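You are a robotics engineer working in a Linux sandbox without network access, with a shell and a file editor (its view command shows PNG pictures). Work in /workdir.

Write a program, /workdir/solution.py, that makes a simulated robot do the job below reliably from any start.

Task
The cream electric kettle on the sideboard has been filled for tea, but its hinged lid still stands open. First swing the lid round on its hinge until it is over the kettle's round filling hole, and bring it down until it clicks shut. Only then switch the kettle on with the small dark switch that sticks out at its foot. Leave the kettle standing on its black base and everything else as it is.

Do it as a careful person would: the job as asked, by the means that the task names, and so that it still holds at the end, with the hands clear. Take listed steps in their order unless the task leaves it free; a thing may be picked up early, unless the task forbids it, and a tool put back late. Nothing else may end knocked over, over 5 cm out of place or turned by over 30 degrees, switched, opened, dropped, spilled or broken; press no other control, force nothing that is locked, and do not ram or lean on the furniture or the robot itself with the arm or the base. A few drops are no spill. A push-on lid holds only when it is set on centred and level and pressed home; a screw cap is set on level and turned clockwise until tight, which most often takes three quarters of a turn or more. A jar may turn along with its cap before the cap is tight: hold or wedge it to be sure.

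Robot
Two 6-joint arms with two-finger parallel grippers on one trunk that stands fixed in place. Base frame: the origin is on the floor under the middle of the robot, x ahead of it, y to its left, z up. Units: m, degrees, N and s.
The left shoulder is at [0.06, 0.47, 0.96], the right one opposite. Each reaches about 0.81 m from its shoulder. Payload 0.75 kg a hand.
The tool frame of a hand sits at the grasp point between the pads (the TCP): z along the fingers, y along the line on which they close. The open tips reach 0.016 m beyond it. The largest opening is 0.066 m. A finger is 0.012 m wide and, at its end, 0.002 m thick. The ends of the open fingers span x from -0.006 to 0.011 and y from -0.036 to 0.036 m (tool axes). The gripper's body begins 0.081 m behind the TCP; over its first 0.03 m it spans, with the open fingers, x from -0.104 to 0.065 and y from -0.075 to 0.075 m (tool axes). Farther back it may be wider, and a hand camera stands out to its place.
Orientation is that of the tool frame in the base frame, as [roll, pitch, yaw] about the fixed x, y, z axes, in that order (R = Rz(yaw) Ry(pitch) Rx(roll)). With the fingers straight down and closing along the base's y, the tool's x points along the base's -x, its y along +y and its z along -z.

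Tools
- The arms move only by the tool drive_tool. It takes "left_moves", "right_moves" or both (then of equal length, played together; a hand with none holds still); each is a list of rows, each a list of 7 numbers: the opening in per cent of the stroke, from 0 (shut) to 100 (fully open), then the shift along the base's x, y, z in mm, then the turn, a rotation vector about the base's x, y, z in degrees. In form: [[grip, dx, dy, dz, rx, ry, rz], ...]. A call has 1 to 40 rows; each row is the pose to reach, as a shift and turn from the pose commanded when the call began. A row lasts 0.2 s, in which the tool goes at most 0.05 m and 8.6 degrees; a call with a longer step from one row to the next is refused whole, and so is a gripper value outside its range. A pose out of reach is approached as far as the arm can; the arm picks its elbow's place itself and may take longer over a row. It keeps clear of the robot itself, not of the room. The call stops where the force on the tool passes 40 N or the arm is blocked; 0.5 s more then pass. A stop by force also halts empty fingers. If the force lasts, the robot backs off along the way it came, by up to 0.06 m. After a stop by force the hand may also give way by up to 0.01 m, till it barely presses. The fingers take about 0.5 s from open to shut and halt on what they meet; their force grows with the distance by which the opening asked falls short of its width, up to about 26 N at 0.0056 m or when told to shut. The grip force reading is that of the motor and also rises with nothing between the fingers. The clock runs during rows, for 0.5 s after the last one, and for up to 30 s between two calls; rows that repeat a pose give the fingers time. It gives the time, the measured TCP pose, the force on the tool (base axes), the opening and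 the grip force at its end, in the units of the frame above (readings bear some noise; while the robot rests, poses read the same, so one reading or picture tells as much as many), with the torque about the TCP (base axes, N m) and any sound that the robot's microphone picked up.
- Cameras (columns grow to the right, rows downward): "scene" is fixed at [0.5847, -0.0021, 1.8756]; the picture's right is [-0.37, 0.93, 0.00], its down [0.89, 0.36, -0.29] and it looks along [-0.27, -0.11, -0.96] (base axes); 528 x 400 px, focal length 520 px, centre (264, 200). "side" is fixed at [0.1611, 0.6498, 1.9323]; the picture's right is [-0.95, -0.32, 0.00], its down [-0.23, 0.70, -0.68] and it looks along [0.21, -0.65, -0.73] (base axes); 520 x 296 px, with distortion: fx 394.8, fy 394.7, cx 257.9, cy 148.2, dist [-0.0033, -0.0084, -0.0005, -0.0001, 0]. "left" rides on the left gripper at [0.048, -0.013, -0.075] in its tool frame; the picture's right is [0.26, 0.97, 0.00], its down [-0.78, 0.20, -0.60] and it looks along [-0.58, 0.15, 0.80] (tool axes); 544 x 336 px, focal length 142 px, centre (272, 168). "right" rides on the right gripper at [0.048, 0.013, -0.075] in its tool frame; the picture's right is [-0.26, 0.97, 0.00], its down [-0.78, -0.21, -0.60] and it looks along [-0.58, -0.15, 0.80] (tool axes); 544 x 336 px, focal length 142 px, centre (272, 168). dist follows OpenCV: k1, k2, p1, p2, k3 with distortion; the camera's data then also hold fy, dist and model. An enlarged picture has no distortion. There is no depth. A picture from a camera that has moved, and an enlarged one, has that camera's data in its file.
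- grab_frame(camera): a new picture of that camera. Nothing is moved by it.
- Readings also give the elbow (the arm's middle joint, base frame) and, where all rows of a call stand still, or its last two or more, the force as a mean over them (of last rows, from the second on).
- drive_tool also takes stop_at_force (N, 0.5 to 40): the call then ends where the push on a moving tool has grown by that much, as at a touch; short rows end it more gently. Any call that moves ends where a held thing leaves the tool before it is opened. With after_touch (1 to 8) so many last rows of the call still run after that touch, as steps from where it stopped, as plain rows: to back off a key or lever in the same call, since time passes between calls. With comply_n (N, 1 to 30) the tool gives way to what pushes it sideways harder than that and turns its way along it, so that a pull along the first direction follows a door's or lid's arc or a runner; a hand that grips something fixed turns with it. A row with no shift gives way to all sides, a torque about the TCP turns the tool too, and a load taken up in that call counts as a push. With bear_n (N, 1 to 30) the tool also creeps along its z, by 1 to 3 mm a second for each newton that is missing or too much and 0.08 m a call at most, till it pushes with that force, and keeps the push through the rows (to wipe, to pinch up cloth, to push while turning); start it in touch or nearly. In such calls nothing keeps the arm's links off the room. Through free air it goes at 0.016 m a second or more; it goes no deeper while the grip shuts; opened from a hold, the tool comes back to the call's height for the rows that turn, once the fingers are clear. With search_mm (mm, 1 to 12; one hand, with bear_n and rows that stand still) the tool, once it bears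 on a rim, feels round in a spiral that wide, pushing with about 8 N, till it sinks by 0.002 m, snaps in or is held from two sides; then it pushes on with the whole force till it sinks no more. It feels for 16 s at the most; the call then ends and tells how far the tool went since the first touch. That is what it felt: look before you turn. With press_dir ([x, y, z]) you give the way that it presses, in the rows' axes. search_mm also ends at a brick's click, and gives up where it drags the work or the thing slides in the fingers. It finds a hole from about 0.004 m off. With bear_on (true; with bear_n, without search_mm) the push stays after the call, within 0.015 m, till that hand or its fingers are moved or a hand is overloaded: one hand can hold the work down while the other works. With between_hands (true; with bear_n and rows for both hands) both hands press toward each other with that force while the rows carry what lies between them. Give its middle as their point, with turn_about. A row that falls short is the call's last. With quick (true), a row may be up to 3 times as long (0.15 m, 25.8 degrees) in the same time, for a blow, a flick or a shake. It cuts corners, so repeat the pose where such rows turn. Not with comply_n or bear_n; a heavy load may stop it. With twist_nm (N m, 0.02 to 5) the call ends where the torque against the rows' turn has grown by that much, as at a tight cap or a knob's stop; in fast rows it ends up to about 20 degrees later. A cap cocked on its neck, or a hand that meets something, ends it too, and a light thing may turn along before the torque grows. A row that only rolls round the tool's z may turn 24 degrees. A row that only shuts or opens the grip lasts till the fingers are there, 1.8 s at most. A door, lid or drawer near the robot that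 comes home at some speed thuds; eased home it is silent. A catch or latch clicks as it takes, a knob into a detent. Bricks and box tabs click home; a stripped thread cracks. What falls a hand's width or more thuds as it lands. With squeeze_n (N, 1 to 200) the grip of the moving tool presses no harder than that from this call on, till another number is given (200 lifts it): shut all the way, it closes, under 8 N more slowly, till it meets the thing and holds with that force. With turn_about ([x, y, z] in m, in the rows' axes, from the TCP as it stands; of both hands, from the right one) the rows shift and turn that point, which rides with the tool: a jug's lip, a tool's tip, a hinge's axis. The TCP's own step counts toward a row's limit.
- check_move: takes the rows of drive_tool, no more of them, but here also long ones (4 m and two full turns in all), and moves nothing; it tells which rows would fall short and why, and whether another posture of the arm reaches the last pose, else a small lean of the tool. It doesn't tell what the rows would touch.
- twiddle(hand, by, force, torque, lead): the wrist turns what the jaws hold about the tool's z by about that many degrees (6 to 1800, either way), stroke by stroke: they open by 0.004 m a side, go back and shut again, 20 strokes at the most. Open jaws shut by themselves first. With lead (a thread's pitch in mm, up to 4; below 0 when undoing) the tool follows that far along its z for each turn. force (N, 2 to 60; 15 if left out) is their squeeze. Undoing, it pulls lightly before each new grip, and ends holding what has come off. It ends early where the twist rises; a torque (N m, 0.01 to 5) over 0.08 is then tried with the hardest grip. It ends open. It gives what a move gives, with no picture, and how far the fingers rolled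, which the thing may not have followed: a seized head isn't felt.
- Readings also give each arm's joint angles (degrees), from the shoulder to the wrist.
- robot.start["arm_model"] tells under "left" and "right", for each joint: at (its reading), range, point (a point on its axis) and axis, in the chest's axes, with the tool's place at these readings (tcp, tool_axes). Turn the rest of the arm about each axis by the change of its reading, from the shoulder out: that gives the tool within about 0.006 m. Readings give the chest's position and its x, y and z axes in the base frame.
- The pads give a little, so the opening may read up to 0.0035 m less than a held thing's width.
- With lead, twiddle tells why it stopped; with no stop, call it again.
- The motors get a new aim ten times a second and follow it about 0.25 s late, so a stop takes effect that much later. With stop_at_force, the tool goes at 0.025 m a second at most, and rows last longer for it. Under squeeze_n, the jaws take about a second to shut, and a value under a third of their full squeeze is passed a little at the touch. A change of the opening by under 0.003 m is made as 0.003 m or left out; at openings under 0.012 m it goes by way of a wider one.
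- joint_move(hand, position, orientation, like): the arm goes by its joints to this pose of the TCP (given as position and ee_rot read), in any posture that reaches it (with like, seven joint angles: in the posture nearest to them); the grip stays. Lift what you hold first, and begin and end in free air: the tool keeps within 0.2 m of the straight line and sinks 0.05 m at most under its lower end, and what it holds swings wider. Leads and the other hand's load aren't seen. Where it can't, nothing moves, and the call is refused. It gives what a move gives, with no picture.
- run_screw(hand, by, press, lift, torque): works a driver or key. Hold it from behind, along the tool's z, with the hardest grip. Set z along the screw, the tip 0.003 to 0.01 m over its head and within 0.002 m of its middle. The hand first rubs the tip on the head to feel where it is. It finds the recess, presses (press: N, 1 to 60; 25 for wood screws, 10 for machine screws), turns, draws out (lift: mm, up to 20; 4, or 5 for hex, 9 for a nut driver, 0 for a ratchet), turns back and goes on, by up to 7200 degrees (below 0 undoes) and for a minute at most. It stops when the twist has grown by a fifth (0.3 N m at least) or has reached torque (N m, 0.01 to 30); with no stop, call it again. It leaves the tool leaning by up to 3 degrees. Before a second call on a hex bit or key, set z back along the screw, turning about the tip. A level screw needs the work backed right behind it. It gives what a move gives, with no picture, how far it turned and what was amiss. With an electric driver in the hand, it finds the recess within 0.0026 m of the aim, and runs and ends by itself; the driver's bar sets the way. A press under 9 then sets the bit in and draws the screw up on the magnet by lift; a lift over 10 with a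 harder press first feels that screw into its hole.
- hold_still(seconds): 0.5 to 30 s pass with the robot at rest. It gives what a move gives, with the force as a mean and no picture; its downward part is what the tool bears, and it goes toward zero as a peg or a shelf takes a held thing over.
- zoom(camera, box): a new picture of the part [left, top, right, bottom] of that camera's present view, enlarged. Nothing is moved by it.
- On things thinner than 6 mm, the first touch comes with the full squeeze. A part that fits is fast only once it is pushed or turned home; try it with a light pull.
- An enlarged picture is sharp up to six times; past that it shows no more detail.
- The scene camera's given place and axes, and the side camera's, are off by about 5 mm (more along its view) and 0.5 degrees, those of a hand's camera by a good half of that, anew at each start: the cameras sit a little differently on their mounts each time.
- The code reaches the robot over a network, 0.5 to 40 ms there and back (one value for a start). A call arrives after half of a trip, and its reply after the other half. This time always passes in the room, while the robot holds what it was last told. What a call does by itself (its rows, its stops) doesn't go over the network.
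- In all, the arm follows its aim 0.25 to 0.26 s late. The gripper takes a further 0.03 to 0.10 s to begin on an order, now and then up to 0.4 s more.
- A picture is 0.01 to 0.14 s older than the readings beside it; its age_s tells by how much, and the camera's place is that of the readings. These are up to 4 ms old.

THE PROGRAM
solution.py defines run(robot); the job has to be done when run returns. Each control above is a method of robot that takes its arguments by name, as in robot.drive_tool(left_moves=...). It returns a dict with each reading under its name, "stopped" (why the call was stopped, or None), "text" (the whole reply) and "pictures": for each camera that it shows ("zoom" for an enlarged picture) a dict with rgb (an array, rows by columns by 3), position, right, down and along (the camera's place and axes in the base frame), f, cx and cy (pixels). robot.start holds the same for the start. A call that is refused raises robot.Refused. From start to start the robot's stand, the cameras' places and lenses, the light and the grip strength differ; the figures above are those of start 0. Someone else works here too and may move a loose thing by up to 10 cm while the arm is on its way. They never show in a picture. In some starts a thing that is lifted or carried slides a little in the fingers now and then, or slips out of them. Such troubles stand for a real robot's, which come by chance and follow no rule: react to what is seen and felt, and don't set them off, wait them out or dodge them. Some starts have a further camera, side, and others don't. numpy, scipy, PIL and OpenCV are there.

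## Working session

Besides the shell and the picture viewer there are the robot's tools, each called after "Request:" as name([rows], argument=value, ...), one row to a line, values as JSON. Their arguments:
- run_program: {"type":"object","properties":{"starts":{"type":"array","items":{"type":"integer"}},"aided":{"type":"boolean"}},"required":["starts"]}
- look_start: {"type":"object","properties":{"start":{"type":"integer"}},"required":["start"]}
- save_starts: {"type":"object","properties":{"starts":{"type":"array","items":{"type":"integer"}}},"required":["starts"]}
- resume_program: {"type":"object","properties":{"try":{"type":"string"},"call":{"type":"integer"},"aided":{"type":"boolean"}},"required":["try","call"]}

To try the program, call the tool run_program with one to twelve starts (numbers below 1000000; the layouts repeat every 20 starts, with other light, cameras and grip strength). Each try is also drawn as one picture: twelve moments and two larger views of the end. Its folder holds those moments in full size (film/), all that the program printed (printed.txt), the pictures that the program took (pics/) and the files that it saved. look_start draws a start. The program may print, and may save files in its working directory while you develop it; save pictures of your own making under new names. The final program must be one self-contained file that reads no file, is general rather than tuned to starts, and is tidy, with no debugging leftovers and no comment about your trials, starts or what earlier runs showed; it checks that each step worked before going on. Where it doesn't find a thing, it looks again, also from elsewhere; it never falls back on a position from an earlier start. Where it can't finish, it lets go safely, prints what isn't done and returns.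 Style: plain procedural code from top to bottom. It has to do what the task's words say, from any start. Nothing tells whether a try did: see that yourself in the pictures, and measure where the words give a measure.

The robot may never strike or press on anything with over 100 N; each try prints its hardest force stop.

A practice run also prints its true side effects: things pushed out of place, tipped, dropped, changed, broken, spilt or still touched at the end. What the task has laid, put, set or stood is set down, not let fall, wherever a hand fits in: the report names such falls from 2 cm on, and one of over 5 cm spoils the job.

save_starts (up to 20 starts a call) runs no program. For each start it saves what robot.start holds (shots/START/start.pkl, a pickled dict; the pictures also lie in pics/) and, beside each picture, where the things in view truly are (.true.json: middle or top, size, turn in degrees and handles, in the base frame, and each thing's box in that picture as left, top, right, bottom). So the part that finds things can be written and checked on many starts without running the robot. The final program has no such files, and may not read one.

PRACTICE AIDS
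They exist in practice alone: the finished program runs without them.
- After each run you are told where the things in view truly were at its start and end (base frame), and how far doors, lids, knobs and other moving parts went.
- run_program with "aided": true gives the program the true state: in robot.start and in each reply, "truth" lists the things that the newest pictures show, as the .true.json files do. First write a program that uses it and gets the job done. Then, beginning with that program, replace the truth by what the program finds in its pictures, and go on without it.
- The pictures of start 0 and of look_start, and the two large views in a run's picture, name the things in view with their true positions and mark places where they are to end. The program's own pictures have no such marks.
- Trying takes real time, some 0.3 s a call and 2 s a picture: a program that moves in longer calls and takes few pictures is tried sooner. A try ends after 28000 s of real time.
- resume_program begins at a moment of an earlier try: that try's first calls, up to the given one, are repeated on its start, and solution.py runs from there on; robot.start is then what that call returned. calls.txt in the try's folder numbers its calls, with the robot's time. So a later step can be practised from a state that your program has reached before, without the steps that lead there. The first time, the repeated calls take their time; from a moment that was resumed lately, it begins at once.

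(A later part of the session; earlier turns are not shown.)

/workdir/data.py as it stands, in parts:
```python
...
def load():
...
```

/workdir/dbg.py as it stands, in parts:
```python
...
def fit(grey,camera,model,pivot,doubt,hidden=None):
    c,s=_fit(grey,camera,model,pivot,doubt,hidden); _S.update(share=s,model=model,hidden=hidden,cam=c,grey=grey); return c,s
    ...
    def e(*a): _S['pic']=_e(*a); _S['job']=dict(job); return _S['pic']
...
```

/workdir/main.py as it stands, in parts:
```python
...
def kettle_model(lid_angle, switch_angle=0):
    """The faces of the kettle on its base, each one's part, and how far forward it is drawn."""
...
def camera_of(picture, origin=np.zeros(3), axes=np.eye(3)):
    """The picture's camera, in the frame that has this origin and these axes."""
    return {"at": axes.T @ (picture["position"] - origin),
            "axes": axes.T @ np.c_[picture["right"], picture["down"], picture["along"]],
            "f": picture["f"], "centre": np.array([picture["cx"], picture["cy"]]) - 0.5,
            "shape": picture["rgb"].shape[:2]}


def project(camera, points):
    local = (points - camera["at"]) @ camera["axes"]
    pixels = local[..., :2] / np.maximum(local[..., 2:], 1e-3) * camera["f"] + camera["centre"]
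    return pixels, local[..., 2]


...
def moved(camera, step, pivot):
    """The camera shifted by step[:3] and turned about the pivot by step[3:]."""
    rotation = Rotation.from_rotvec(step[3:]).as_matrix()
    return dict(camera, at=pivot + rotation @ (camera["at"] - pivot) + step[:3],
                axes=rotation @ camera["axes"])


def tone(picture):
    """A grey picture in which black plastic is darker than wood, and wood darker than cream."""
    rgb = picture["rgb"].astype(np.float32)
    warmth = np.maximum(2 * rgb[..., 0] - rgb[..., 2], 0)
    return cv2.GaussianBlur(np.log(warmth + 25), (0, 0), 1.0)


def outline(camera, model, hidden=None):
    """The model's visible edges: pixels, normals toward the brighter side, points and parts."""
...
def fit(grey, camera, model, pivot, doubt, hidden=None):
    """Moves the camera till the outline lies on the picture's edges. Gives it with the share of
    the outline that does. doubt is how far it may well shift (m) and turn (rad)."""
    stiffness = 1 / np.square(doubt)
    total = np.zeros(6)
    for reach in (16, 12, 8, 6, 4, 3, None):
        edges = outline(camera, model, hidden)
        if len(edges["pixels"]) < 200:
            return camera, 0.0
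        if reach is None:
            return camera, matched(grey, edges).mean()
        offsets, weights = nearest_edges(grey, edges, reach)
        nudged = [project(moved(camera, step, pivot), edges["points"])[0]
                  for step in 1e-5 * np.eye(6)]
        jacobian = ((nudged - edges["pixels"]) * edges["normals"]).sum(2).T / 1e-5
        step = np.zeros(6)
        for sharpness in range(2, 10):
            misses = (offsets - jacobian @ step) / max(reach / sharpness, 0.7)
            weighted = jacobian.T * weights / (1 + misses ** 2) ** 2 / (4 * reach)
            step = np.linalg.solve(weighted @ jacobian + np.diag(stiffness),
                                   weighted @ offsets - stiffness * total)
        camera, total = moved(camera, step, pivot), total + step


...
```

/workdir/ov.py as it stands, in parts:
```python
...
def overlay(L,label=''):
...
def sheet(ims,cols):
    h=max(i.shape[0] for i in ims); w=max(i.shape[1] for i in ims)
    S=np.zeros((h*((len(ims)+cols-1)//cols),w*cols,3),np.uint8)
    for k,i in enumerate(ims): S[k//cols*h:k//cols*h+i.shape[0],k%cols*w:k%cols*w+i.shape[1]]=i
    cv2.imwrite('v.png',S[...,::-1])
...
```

Request:
run_program(starts=[1,5,6,9,10,11,13,14], aided=true)

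```text
start 1: the program ran to its end; ended at 80 s after 51 calls; force stops 0; side effects: none; picture: runs/008_start1/film.png
truly, at the start (base frame, m): kettle lid middle [0.571, 0.055, 1.072], turned to 82.0 degrees (shut 0.0, open 82.0); kettle switch middle [0.473, 0.053, 0.838], turned to 0.0 degrees (shut 0.0, open 14.0); mug middle [0.47, 0.35, 0.847], turned -70.0 degrees; kettle middle [0.57, 0.077, 0.914], turned -90.0 degrees
truly, at the end (base frame, m): kettle lid middle [0.571, 0.105, 1.015], turned to -0.0 degrees (shut 0.0, open 82.0); kettle switch middle [0.473, 0.052, 0.838], turned to 0.0 degrees (shut 0.0, open 14.0); kettle middle [0.57, 0.077, 0.914], turned -90.0 degrees; kettle base middle [0.57, 0.108, 0.811], turned -90.0 degrees; mug middle [0.47, 0.35, 0.847], turned -70.0 degrees; kettle base cord middle [0.726, -0.023, 0.828]; kettle base plug middle [0.768, -0.07, 0.95], turned -90.0 degrees; table lamp middle [0.6, -0.27, 1.01], turned -90.0 degrees; top sideboard drawer middle [0.502, 0.25, 0.63], slid to 0.0 (shut 0.0, open 0.308); mug middle [0.65, 0.33, 0.847], turned -120.0 degrees
truly, parts that move: kettle lid turns from 0 (shut) to 82 (open) degrees: 82 at the start, -0 to 82 on the way, -0 at the end; kettle switch turns from 0 (shut) to 14 (open) degrees: 0 at the start, 0 to 0 on the way, 0 at the end; table lamp switch slides from 0 (shut) to 2 (open) mm: -0 at the start, -0 to -0 on the way, -0 at the end; top sideboard drawer slides from 0 (shut) to 308 (open) mm: 0 at the start, 0 to 0 on the way, 0 at the end
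Drawing back: the kettle is not where the hand's camera should show it
Drawing back: the kettle is not where the hand's camera should show it
Drawing back: the kettle is not where the hand's camera should show it
Not done: switch the kettle on

start 5: the program ran to its end; ended at 52 s after 35 calls; force stops 0; side effects: none; picture: runs/008_start5/film.png
truly, at the start (base frame, m): kettle lid middle [0.571, 0.055, 1.072], turned to 82.0 degrees (shut 0.0, open 82.0); kettle switch middle [0.473, 0.053, 0.838], turned to 0.0 degrees (shut 0.0, open 14.0); table lamp switch middle [0.516, -0.27, 0.892], slid to -0.0 (shut 0.0, open 0.002); kettle middle [0.57, 0.077, 0.914], turned -90.0 degrees
truly, at the end (base frame, m): kettle lid middle [0.571, 0.105, 1.015], turned to -0.0 degrees (shut 0.0, open 82.0); kettle switch middle [0.474, 0.053, 0.829], turned to 14.0 degrees (shut 0.0, open 14.0); kettle middle [0.57, 0.077, 0.914], turned -90.0 degrees; table lamp switch middle [0.516, -0.27, 0.892], slid to -0.0 (shut 0.0, open 0.002); kettle base middle [0.57, 0.108, 0.811], turned -90.0 degrees; mug middle [0.47, 0.35, 0.847], turned -70.0 degrees
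truly, parts that move: kettle lid turns from 0 (shut) to 82 (open) degrees: 82 at the start, -0 to 82 on the way, -0 at the end; kettle switch turns from 0 (shut) to 14 (open) degrees: 0 at the start, 0 to 14 on the way, 14 at the end; table lamp switch slides from 0 (shut) to 2 (open) mm: -0 at the start, -0 to -0 on the way, -0 at the end; top sideboard drawer slides from 0 (shut) to 308 (open) mm: 0 at the start, 0 to 0 on the way, 0 at the end
The lid is shut and the kettle is on.

start 6: the program ran to its end; ended at 64 s after 41 calls; force stops 0; side effects: none; picture: runs/008_start6/film.png
truly, at the start (base frame, m): kettle lid middle [0.571, 0.005, 1.072], turned to 82.0 degrees (shut 0.0, open 82.0); kettle switch middle [0.473, 0.003, 0.838], turned to 0.0 degrees (shut 0.0, open 14.0); mug middle [0.47, 0.3, 0.847], turned -70.0 degrees; teaspoon middle [0.49, 0.43, 0.807], turned -10.0 degrees; table lamp middle [0.6, -0.32, 1.01], turned -90.0 degrees
truly, at the end (base frame, m): kettle lid middle [0.571, 0.054, 1.015], turned to -0.0 degrees (shut 0.0, open 82.0); kettle switch middle [0.475, 0.003, 0.829], turned to 14.0 degrees (shut 0.0, open 14.0); kettle middle [0.57, 0.026, 0.914], turned -90.0 degrees; table lamp switch middle [0.516, -0.32, 0.892], slid to -0.0 (shut 0.0, open 0.002); kettle base middle [0.57, 0.058, 0.811], turned -90.0 degrees; table lamp middle [0.6, -0.32, 1.01], turned -90.0 degrees
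truly, parts that move: kettle lid turns from 0 (shut) to 82 (open) degrees: 82 at the start, -0 to 82 on the way, -0 at the end; kettle switch turns from 0 (shut) to 14 (open) degrees: 0 at the start, 0 to 14 on the way, 14 at the end; table lamp switch slides from 0 (shut) to 2 (open) mm: -0 at the start, -0 to -0 on the way, -0 at the end; top sideboard drawer slides from 0 (shut) to 308 (open) mm: 0 at the start, 0 to 0 on the way, 0 at the end
Drawing back: the kettle is not where the hand's camera should show it
The lid is shut and the kettle is on.

start 9: the program ran to its end; ended at 89 s after 54 calls; force stops 0; side effects: none; picture: runs/008_start9/film.png
truly, at the start (base frame, m): kettle lid middle [0.571, 0.055, 1.072], turned to 82.0 degrees (shut 0.0, open 82.0); kettle switch middle [0.473, 0.053, 0.838], turned to 0.0 degrees (shut 0.0, open 14.0); table lamp switch middle [0.516, -0.27, 0.892], slid to -0.0 (shut 0.0, open 0.002)
truly, at the end (base frame, m): kettle lid middle [0.571, 0.104, 1.015], turned to -0.0 degrees (shut 0.0, open 82.0); kettle switch middle [0.474, 0.052, 0.838], turned to 0.0 degrees (shut 0.0, open 14.0); table lamp switch middle [0.516, -0.27, 0.892], slid to -0.0 (shut 0.0, open 0.002); kettle middle [0.57, 0.076, 0.914], turned -90.0 degrees
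truly, parts that move: kettle lid turns from 0 (shut) to 82 (open) degrees: 82 at the start, -0 to 82 on the way, -0 at the end; kettle switch turns from 0 (shut) to 14 (open) degrees: 0 at the start, 0 to 0 on the way, 0 at the end; table lamp switch slides from 0 (shut) to 2 (open) mm: -0 at the start, -0 to -0 on the way, -0 at the end; top sideboard drawer slides from 0 (shut) to 308 (open) mm: 0 at the start, 0 to 0 on the way, 0 at the end; dial turns from 0 (shut) to 355 (open) degrees: 0 at the start, 0 to 0 on the way, 0 at the end
Drawing back: the kettle is not where the hand's camera should show it
Drawing back: the kettle is not where the hand's camera should show it
Drawing back: the kettle is not where the hand's camera should show it
Not done: switch the kettle on

start 10: the program ran to its end; ended at 52 s after 36 calls; force stops 0; side effects: none; picture: runs/008_start10/film.png
truly, at the start (base frame, m): kettle lid middle [0.571, 0.005, 1.072], turned to 82.0 degrees (shut 0.0, open 82.0); kettle switch middle [0.473, 0.003, 0.838], turned to 0.0 degrees (shut 0.0, open 14.0); mug middle [0.47, 0.3, 0.847], turned -70.0 degrees; teaspoon middle [0.49, 0.43, 0.807], turned -10.0 degrees; table lamp middle [0.6, -0.32, 1.01], turned -90.0 degrees
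truly, at the end (base frame, m): kettle lid middle [0.571, 0.055, 1.015], turned to -0.0 degrees (shut 0.0, open 82.0); kettle switch middle [0.474, 0.003, 0.829], turned to 14.0 degrees (shut 0.0, open 14.0); kettle middle [0.57, 0.027, 0.914], turned -90.0 degrees; table lamp switch middle [0.516, -0.32, 0.892], slid to -0.0 (shut 0.0, open 0.002); kettle base middle [0.57, 0.058, 0.811], turned -90.0 degrees; table lamp middle [0.6, -0.32, 1.01], turned -90.0 degrees; mug middle [0.47, 0.3, 0.847], turned -70.0 degrees
truly, parts that move: kettle lid turns from 0 (shut) to 82 (open) degrees: 82 at the start, -0 to 82 on the way, -0 at the end; kettle switch turns from 0 (shut) to 14 (open) degrees: 0 at the start, 0 to 14 on the way, 14 at the end; table lamp switch slides from 0 (shut) to 2 (open) mm: -0 at the start, -0 to -0 on the way, -0 at the end; top sideboard drawer slides from 0 (shut) to 308 (open) mm: 0 at the start, 0 to 0 on the way, 0 at the end
The lid is shut and the kettle is on.

start 11: the program ran to its end; ended at 51 s after 35 calls; force stops 0; side effects: none; picture: runs/008_start11/film.png
truly, at the start (base frame, m): kettle lid middle [0.521, 0.005, 1.072], turned to 82.0 degrees (shut 0.0, open 82.0); kettle switch middle [0.423, 0.003, 0.838], turned to 0.0 degrees (shut 0.0, open 14.0); mug middle [0.42, 0.3, 0.847], turned -70.0 degrees; teaspoon middle [0.44, 0.43, 0.807], turned -10.0 degrees; table lamp middle [0.55, -0.32, 1.01], turned -90.0 degrees; lid middle [0.62, 0.6, 0.907], turned -85.0 degrees; dial middle [0.62, 0.46, 0.848], turned to 0.0 degrees (shut 0.0, open 355.0)
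truly, at the end (base frame, m): kettle lid middle [0.521, 0.054, 1.015], turned to -0.0 degrees (shut 0.0, open 82.0); kettle switch middle [0.425, 0.003, 0.829], turned to 14.0 degrees (shut 0.0, open 14.0); table lamp switch middle [0.466, -0.32, 0.892], slid to -0.0 (shut 0.0, open 0.002); kettle middle [0.52, 0.027, 0.914], turned -90.0 degrees; table lamp middle [0.55, -0.32, 1.01], turned -90.0 degrees; kettle base middle [0.52, 0.058, 0.811], turned -90.0 degrees; mug middle [0.42, 0.3, 0.847], turned -70.0 degrees
truly, parts that move: kettle lid turns from 0 (shut) to 82 (open) degrees: 82 at the start, -0 to 82 on the way, -0 at the end; kettle switch turns from 0 (shut) to 14 (open) degrees: 0 at the start, 0 to 14 on the way, 14 at the end; dial turns from 0 (shut) to 355 (open) degrees: 0 at the start, 0 to 0 on the way, 0 at the end; table lamp switch slides from 0 (shut) to 2 (open) mm: -0 at the start, -0 to -0 on the way, -0 at the end; top sideboard drawer slides from 0 (shut) to 308 (open) mm: 0 at the start, 0 to 0 on the way, 0 at the end
The lid is shut and the kettle is on.

start 13: the program ran to its end; ended at 80 s after 48 calls; force stops 0; side effects: none; picture: runs/008_start13/film.png
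truly, at the start (base frame, m): kettle lid middle [0.571, 0.055, 1.072], turned to 82.0 degrees (shut 0.0, open 82.0); kettle switch middle [0.473, 0.053, 0.838], turned to 0.0 degrees (shut 0.0, open 14.0); kettle middle [0.57, 0.077, 0.914], turned -90.0 degrees
truly, at the end (base frame, m): kettle lid middle [0.571, 0.104, 1.015], turned to -0.0 degrees (shut 0.0, open 82.0); kettle switch middle [0.474, 0.052, 0.838], turned to 0.0 degrees (shut 0.0, open 14.0); table lamp switch middle [0.516, -0.27, 0.892], slid to -0.0 (shut 0.0, open 0.002); kettle middle [0.57, 0.076, 0.914], turned -90.0 degrees
truly, parts that move: kettle lid turns from 0 (shut) to 82 (open) degrees: 82 at the start, -0 to 82 on the way, -0 at the end; kettle switch turns from 0 (shut) to 14 (open) degrees: 0 at the start, 0 to 0 on the way, 0 at the end; table lamp switch slides from 0 (shut) to 2 (open) mm: -0 at the start, -0 to -0 on the way, -0 at the end; top sideboard drawer slides from 0 (shut) to 308 (open) mm: 0 at the start, 0 to 0 on the way, 0 at the end
Drawing back: the kettle is not where the hand's camera should show it
Drawing back: the kettle is not where the hand's camera should show it
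Drawing back: the kettle is not where the hand's camera should show it
Not done: switch the kettle on

start 14: the program ran to its end; ended at 57 s after 38 calls; force stops 0; side effects: none; picture: runs/008_start14/film.png
truly, at the start (base frame, m): kettle lid middle [0.571, 0.005, 1.072], turned to 82.0 degrees (shut 0.0, open 82.0); kettle switch middle [0.473, 0.003, 0.838], turned to 0.0 degrees (shut 0.0, open 14.0); table lamp middle [0.6, -0.32, 1.01], turned -90.0 degrees
truly, at the end (base frame, m): kettle lid middle [0.571, 0.055, 1.015], turned to -0.0 degrees (shut 0.0, open 82.0); kettle switch middle [0.475, 0.003, 0.829], turned to 14.0 degrees (shut 0.0, open 14.0); kettle middle [0.57, 0.027, 0.914], turned -90.0 degrees; table lamp switch middle [0.516, -0.32, 0.892], slid to -0.0 (shut 0.0, open 0.002); kettle base middle [0.57, 0.058, 0.811], turned -90.0 degrees; table lamp middle [0.6, -0.32, 1.01], turned -90.0 degrees; mug middle [0.47, 0.3, 0.847], turned -70.0 degrees
truly, parts that move: kettle lid turns from 0 (shut) to 82 (open) degrees: 82 at the start, -0 to 82 on the way, -0 at the end; kettle switch turns from 0 (shut) to 14 (open) degrees: 0 at the start, 0 to 14 on the way, 14 at the end; table lamp switch slides from 0 (shut) to 2 (open) mm: -0 at the start, -0 to -0 on the way, -0 at the end; top sideboard drawer slides from 0 (shut) to 308 (open) mm: 0 at the start, 0 to 0 on the way, 0 at the end
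The lid is shut and the kettle is on.
```

```bash
cd /workdir && for s in 1 6 9 13; do echo == $s; grep -E 'look|find|Draw' runs/008_start$s/trace.txt | cut -c1-100; done; python3 - <<'EOF'
import pickle,ov
ims=[]
for s in (1,6,9,13):
    Ls=[x for k,x in pickle.load(open(f'runs/008_start{s}/log.pkl','rb')) if k=='look']
    bad=[i for i,L in enumerate(Ls) if L['share']<0.55 and not 10<L['lid']<50]
    for i in bad[:2]: ims.append(ov.overlay(Ls[i],f'{s}:{i}'))
ov.sheet(ims,2)
EOF
```

```text
== 1
find True 0.94 [564 116 801] yaw -0.2 82 5.8s
      look 0.92 lid 83 shift [1 17 -1] twist [3 4 -2] tips [-211 -4 339]
      look 0.84 lid 83 shift [10 23 2] twist [4 2 2] tips [-89 -45 295]
      look 0.75 lid 30 shift [10 23 5] twist [3 1 2] tips [-34 5 260]
      look 0.86 lid 0 shift [8 17 3] twist [4 5 -2] tips [-216 -23 363]
      look 0.89 lid 0 shift [3 22 3] twist [3 4 0] tips [-176 -58 163]
      look 0.45 lid 0 shift [3 22 3] twist [3 4 0] tips [-94 -54 100]
Drawing back: the kettle is not where the hand's camera should show it
find True 0.84 [564 116 802] yaw -0.2 0 8.1s
      look 0.60 lid 0 shift [9 10 13] twist [4 7 -1] tips [-201 -15 364]
      look 0.64 lid 0 shift [6 22 14] twist [3 6 1] tips [-176 -45 183]
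      look 0.35 lid 0 shift [6 22 14] twist [3 6 1] tips [-96 -56 99]
Drawing back: the kettle is not where the hand's camera should show it
find True 0.78 [561 116 801] yaw -0.2 0 7.7s
      look 0.57 lid 1 shift [8 10 13] twist [4 8 -1] tips [-201 -14 365]
      look 0.61 lid 1 shift [4 22 15] twist [3 7 1] tips [-177 -46 181]
      look 0.30 lid 1 shift [4 22 15] twist [3 7 1] tips [-95 -56 99]
Drawing back: the kettle is not where the hand's camera should show it
== 6
find True 0.92 [572 66 792] yaw 0.5 82 6.2s
      look 0.17 lid 82 shift [0 0 0] twist [0 0 0] tips [-211 -16 344]
Drawing back: the kettle is not where the hand's camera should show it
find True 0.92 [572 66 793] yaw 0.5 82 6.3s
      look 0.86 lid 83 shift [4 -3 -8] twist [-2 3 0] tips [-208 -27 341]
      look 0.85 lid 83 shift [-2 5 -15] twist [-2 3 -0] tips [-107 -43 278]
      look 0.68 lid 28 shift [-0 8 -12] twist [-2 4 -1] tips [-31 8 259]
      look 0.92 lid 0 shift [-1 0 -14] twist [-3 1 -1] tips [-214 -26 366]
      look 0.94 lid 0 shift [-1 1 -14] twist [-3 3 1] tips [-174 -61 163]
      look 0.76 lid 0 shift [-2 4 -15] twist [-3 2 3] tips [-93 -52 97]
      look 0.81 lid 0 shift [-2 5 -16] twist [-3 2 2] tips [-91 -58 78]
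      look 0.96 lid 0 shift [-4 4 -14] twist [-3 2 1] tips [-165 -74 164]
== 9
find True 0.83 [562 118 785] yaw 0.1 82 6.1s
      look 0.61 lid 80 shift [-6 1 -9] twist [1 4 4] tips [-217 -21 328]
      look 0.66 lid 82 shift [-2 10 -10] twist [0 2 5] tips [-95 -39 291]
      look 0.59 lid 0 shift [-1 15 -7] twist [-0 2 6] tips [-32 10 261]
      look 0.65 lid 0 shift [-2 9 -11] twist [0 4 2] tips [-214 -23 361]
      look 0.74 lid 0 shift [-2 10 -12] twist [1 3 4] tips [-171 -64 164]
      look 0.47 lid 0 shift [-2 10 -12] twist [1 3 4] tips [-95 -51 97]
Drawing back: the kettle is not where the hand's camera should show it
find True 0.91 [562 115 791] yaw -0.0 0 8.0s
      look 0.59 lid 8 shift [-2 5 -4] twist [0 4 3] tips [-211 -20 350]
      look 0.65 lid 0 shift [-2 5 -5] twist [0 4 2] tips [-207 -24 348]
      look 0.63 lid 0 shift [-4 8 -5] twist [0 3 3] tips [-178 -55 181]
      look 0.46 lid 0 shift [-4 8 -5] twist [0 3 3] tips [-93 -54 100]
Drawing back: the kettle is not where the hand's camera should show it
find True 0.82 [563 117 788] yaw -0.1 0 8.3s
      look 0.31 lid 0 shift [0 0 0] twist [0 0 0] tips [-209 -26 355]
Drawing back: the kettle is not where the hand's camera should show it
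== 13
find True 0.88 [556 105 794] yaw -0.2 82 6.2s
      look 0.86 lid 83 shift [-6 -4 -1] twist [1 2 1] tips [-218 -25 337]
      look 0.64 lid 83 shift [0 -4 -1] twist [1 1 1] tips [-92 -52 292]
      look 0.72 lid 30 shift [-7 -4 0] twist [1 1 2] tips [-41 4 260]
      look 0.89 lid 0 shift [-9 -4 -4] twist [1 1 2] tips [-216 -16 359]
      look 0.93 lid 0 shift [-10 -2 -3] twist [1 1 2] tips [-173 -64 167]
      look 0.41 lid 0 shift [-10 -2 -3] twist [1 1 2] tips [-94 -54 98]
Drawing back: the kettle is not where the hand's camera should show it
find True 0.91 [556 108 784] yaw -0.2 0 8.1s
      look 0.36 lid 12 shift [0 0 0] twist [0 0 0] tips [-210 -28 355]
      look 0.41 lid 10 shift [0 0 0] twist [0 0 0] tips [-208 -28 343]
Drawing back: the kettle is not where the hand's camera should show it
find True 0.89 [556 108 785] yaw -0.1 0 7.1s
      look 0.20 lid 10 shift [0 0 0] twist [0 0 0] tips [-210 -18 353]
Drawing back: the kettle is not where the hand's camera should show it
```

View /workdir/v.png

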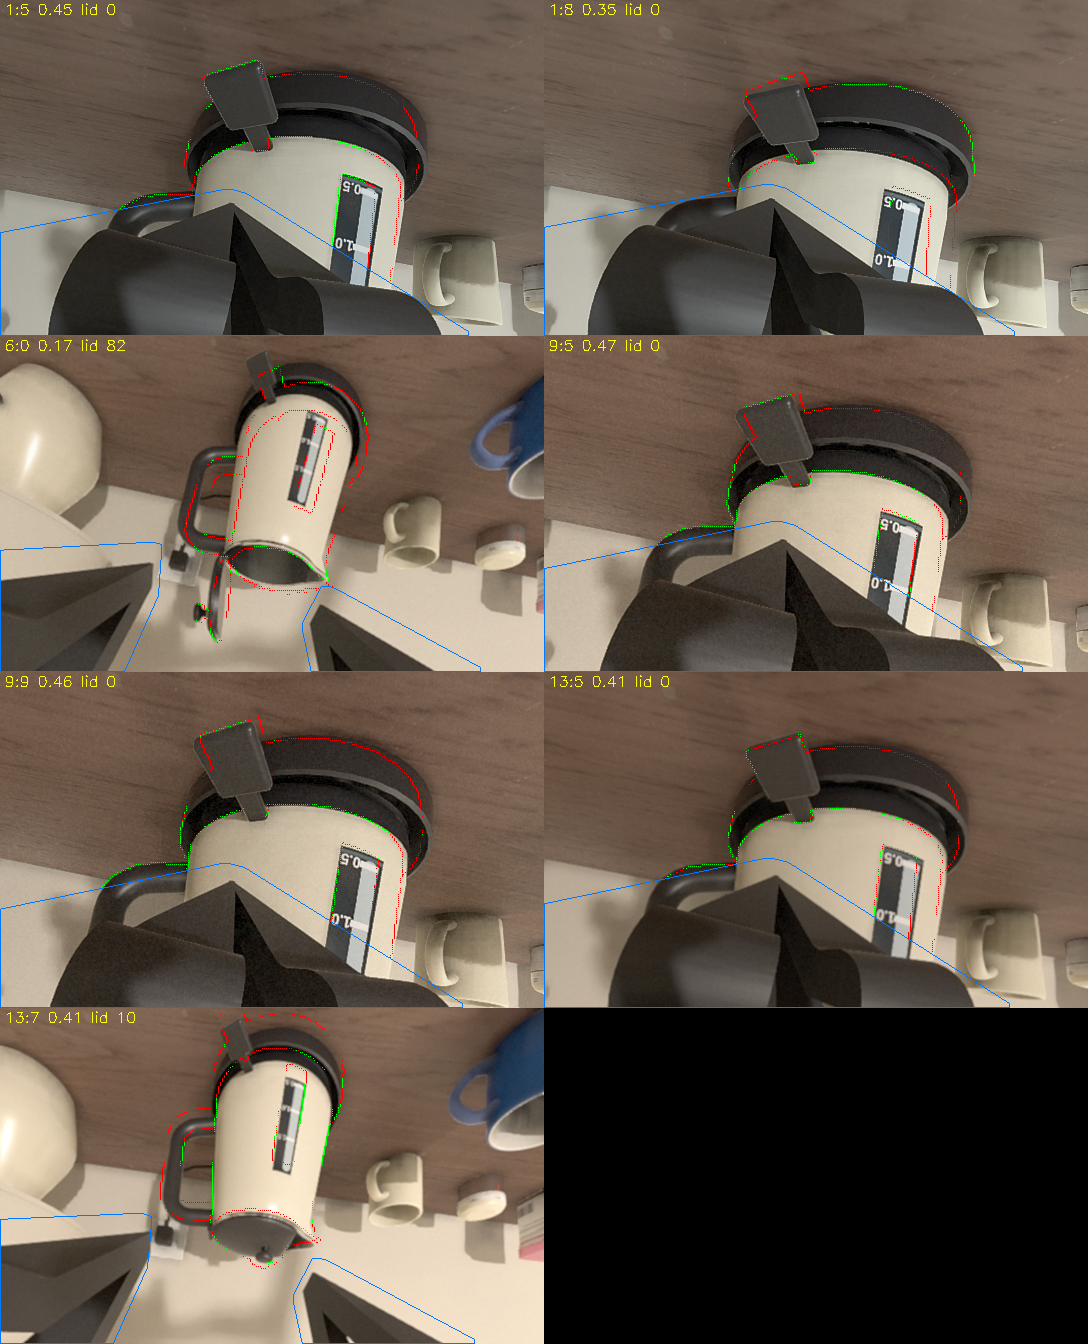

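```bash
cd /workdir && cat > conv.py <<'EOF'
import pickle,ov,main as m,numpy as np
rng=np.random.default_rng(0); ims=[]
for s,i in ((1,5),(9,5),(13,5),(13,7),(9,0),(6,0)):
    L=[x for k,x in pickle.load(open(f'runs/008_start{s}/log.pkl','rb')) if k=='look'][i]
    p=L['pic']; print(s,i,{k:(np.round(v,2) if not isinstance(v,str) else v) for k,v in p.items() if k not in('rgb','position','right','down','along')},{k:v for k,v in L['wide'].items() if k not in('rgb','position','right','down','along')})
    lid=82 if i==0 else 0
    grey=m.tone(p); model=m.kettle_model(lid); R=[]
    for t in range(20):
        c=m.moved(L['cam'],rng.normal(size=6)*np.r_[[.006]*3,[.03]*3],L['cam']['at'])
        for _ in range(3): c,sh=m.fit(grey,c,model,c['at'],[.02]*3+[.1]*3,L['hidden'])
        R.append((sh,c))
    R.sort(key=lambda r:-r[0]); print('  ',[round(r[0],2) for r in R], np.round((R[0][1]['at']-L['cam']['at'])*1000,1))
    ims.append(ov.overlay(dict(L,cam=R[0][1],share=R[0][0],lid=lid),f'{s}:{i}'))
ov.sheet(ims,2)
EOF
python3 conv.py
```

```text
1 5 {'f': np.float64(256.6), 'cx': np.float64(226.8), 'cy': np.float64(258.3), 'age_s': np.float64(0.08)} {'f': 142.0, 'cx': 272.0, 'cy': 168.0, 'age_s': 0.094}
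   [np.float64(0.88), np.float64(0.87), np.float64(0.85), np.float64(0.85), np.float64(0.84), np.float64(0.78), np.float64(0.65), np.float64(0.63), np.float64(0.56), np.float64(0.53), np.float64(0.53), np.float64(0.45), np.float64(0.37), np.float64(0.37), np.float64(0.33), np.float64(0.31), np.float64(0.31), np.float64(0.26), np.float64(0.26), np.float64(0.2)] [-0.8 -1.  -6. ]
9 5 {'f': np.float64(257.5), 'cx': np.float64(230.3), 'cy': np.float64(254.1), 'age_s': np.float64(0.03)} {'f': 142.0, 'cx': 272.0, 'cy': 168.0, 'age_s': 0.021}
   [np.float64(0.85), np.float64(0.84), np.float64(0.79), np.float64(0.78), np.float64(0.41), np.float64(0.41), np.float64(0.37), np.float64(0.36), np.float64(0.33), np.float64(0.32), np.float64(0.32), np.float64(0.3), np.float64(0.3), np.float64(0.3), np.float64(0.26), np.float64(0.25), np.float64(0.24), np.float64(0.24), np.float64(0.17), np.float64(0.17)] [ 0.3  3.5 -9.6]
13 5 {'f': np.float64(257.5), 'cx': np.float64(226.7), 'cy': np.float64(254.1), 'age_s': np.float64(0.1)} {'f': 142.0, 'cx': 272.0, 'cy': 168.0, 'age_s': 0.112}
   [np.float64(0.96), np.float64(0.92), np.float64(0.92), np.float64(0.92), np.float64(0.89), np.float64(0.86), np.float64(0.8), np.float64(0.78), np.float64(0.76), np.float64(0.75), np.float64(0.7), np.float64(0.67), np.float64(0.64), np.float64(0.52), np.float64(0.4), np.float64(0.32), np.float64(0.21), np.float64(0.15), np.float64(0.12), np.float64(0.07)] [ 1.5  1.9 -6.2]
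13 7 {'f': np.float64(257.5), 'cx': np.float64(230.3), 'cy': np.float64(295.8), 'age_s': np.float64(0.09)} {'f': 142.0, 'cx': 272.0, 'cy': 168.0, 'age_s': 0.103}
   [np.float64(0.94), np.float64(0.94), np.float64(0.93), np.float64(0.93), np.float64(0.92), np.float64(0.88), np.float64(0.85), np.float64(0.66), np.float64(0.48), np.float64(0.32), np.float64(0.31), np.float64(0.28), np.float64(0.23), np.float64(0.19), np.float64(0.19), np.float64(0.19), np.float64(0.18), np.float64(0.17), np.float64(0.16), np.float64(0.14)] [-5.9 -8.6  1.4]
9 0 {'f': np.float64(257.5), 'cx': np.float64(235.7), 'cy': np.float64(286.8), 'age_s': np.float64(0.02)} {'f': 142.0, 'cx': 272.0, 'cy': 168.0, 'age_s': 0.038}
   [np.float64(0.95), np.float64(0.91), np.float64(0.86), np.float64(0.82), np.float64(0.8), np.float64(0.78), np.float64(0.76), np.float64(0.59), np.float64(0.58), np.float64(0.57), np.float64(0.56), np.float64(0.55), np.float64(0.48), np.float64(0.48), np.float64(0.43), np.float64(0.42), np.float64(0.39), np.float64(0.38), np.float64(0.34), np.float64(0.17)] [ -0.3  16.4 -13.7]
6 0 {'f': np.float64(256.6), 'cx': np.float64(239.5), 'cy': np.float64(294.5), 'age_s': np.float64(0.03)} {'f': 142.0, 'cx': 272.0, 'cy': 168.0, 'age_s': 0.041}
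   [np.float64(0.93), np.float64(0.9), np.float64(0.87), np.float64(0.32), np.float64(0.23), np.float64(0.2), np.float64(0.2), np.float64(0.19), np.float64(0.16), np.float64(0.15), np.float64(0.14), np.float64(0.13), np.float64(0.13), np.float64(0.12), np.float64(0.12), np.float64(0.12), np.float64(0.11), np.float64(0.11), np.float64(0.09), np.float64(0.06)] [ -3.7  -3.3 -18.1]
```

View /workdir/v.png

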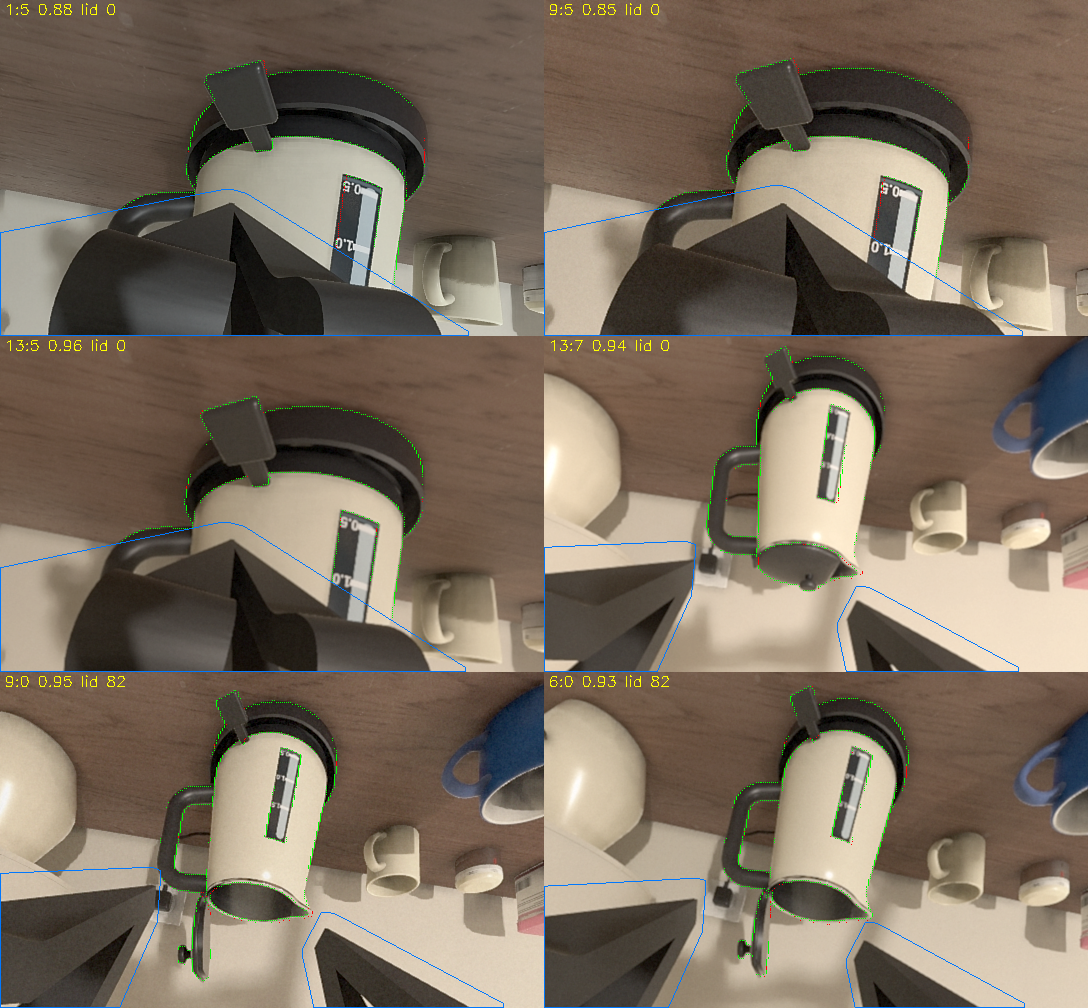

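```bash
cd /workdir && python3 - <<'EOF'
import pickle,main as m,numpy as np
for s in (1,9,13,10,11):
    L=[x for k,x in pickle.load(open(f'runs/008_start{s}/log.pkl','rb')) if k=='look'][0]
    c=L['cam']; e=m.outline(c,m.kettle_model(82),L['hidden'])
    print(s,np.abs(c['axes'].T@c['axes']-np.eye(3)).max(),np.abs(m.project(c,e['points'])[0]-e['pixels']).max()/1e-5)
s=open('main.py').read()
s=s.replace('''        nudged = [project(moved(camera, step, pivot), edges["points"])[0]
                  for step in 1e-5 * np.eye(6)]
        jacobian = ((nudged - edges["pixels"]) * edges["normals"]).sum(2).T / 1e-5
''','''        nudged = [project(moved(camera, step, pivot), edges["points"])[0]
                  - project(camera, edges["points"])[0] for step in 1e-5 * np.eye(6)]
        jacobian = (nudged * edges["normals"]).sum(2).T / 1e-5
''')
s=s.replace('''    return {"at": axes.T @ (picture["position"] - origin),
            "axes": axes.T @ np.c_[picture["right"], picture["down"], picture["along"]],
''','''    own = Rotation.from_matrix(np.c_[picture["right"], picture["down"], picture["along"]])
    return {"at": axes.T @ (picture["position"] - origin), "axes": axes.T @ own.as_matrix(),
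''')
open('main.py','w').write(s)
EOF
sed -i 's/for _ in range(3): c,sh/for _ in range(1): c,sh/; s/round(r\[0\],2) for/float(round(r[0],2)) for/; s/^    p=L\[.pic.\]; print.*/    p=L["pic"]/' conv.py; python3 conv.py
```

```text
1 0.00015219000000166183 3670.592736648359
9 0.00023904999999935228 8905.813218410685
13 0.0001389500000013033 4146.766028998172
10 9.601999999986344e-05 1462.799349059196
11 0.0001460500000001197 4825.886997912221
   [0.92, 0.92, 0.91, 0.91, 0.91, 0.9, 0.9, 0.9, 0.9, 0.9, 0.62, 0.47, 0.44, 0.42, 0.35, 0.32, 0.31, 0.28, 0.27, 0.27] [-1.3  0.5 -5.7]
   [0.91, 0.91, 0.91, 0.91, 0.91, 0.91, 0.9, 0.9, 0.9, 0.9, 0.9, 0.89, 0.44, 0.4, 0.38, 0.35, 0.35, 0.28, 0.27, 0.27] [ -0.4   5.2 -10. ]
   [0.93, 0.93, 0.93, 0.93, 0.93, 0.93, 0.93, 0.93, 0.93, 0.93, 0.93, 0.93, 0.61, 0.47, 0.41, 0.35, 0.34, 0.29, 0.27, 0.17] [ 1.5  1.4 -6. ]
   [0.95, 0.95, 0.95, 0.95, 0.95, 0.95, 0.95, 0.95, 0.95, 0.95, 0.95, 0.48, 0.48, 0.47, 0.47, 0.47, 0.47, 0.24, 0.22, 0.17] [-8.6 -4.1 -0.7]
   [0.95, 0.95, 0.95, 0.95, 0.95, 0.95, 0.95, 0.95, 0.95, 0.95, 0.95, 0.95, 0.95, 0.95, 0.95, 0.95, 0.95, 0.95, 0.95, 0.19] [ -2.6  17.8 -16.1]
   [0.95, 0.95, 0.94, 0.94, 0.94, 0.94, 0.94, 0.94, 0.94, 0.94, 0.94, 0.94, 0.94, 0.59, 0.54, 0.52, 0.34, 0.24, 0.16, 0.13] [ -7.3  -1.3 -19.7]
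```

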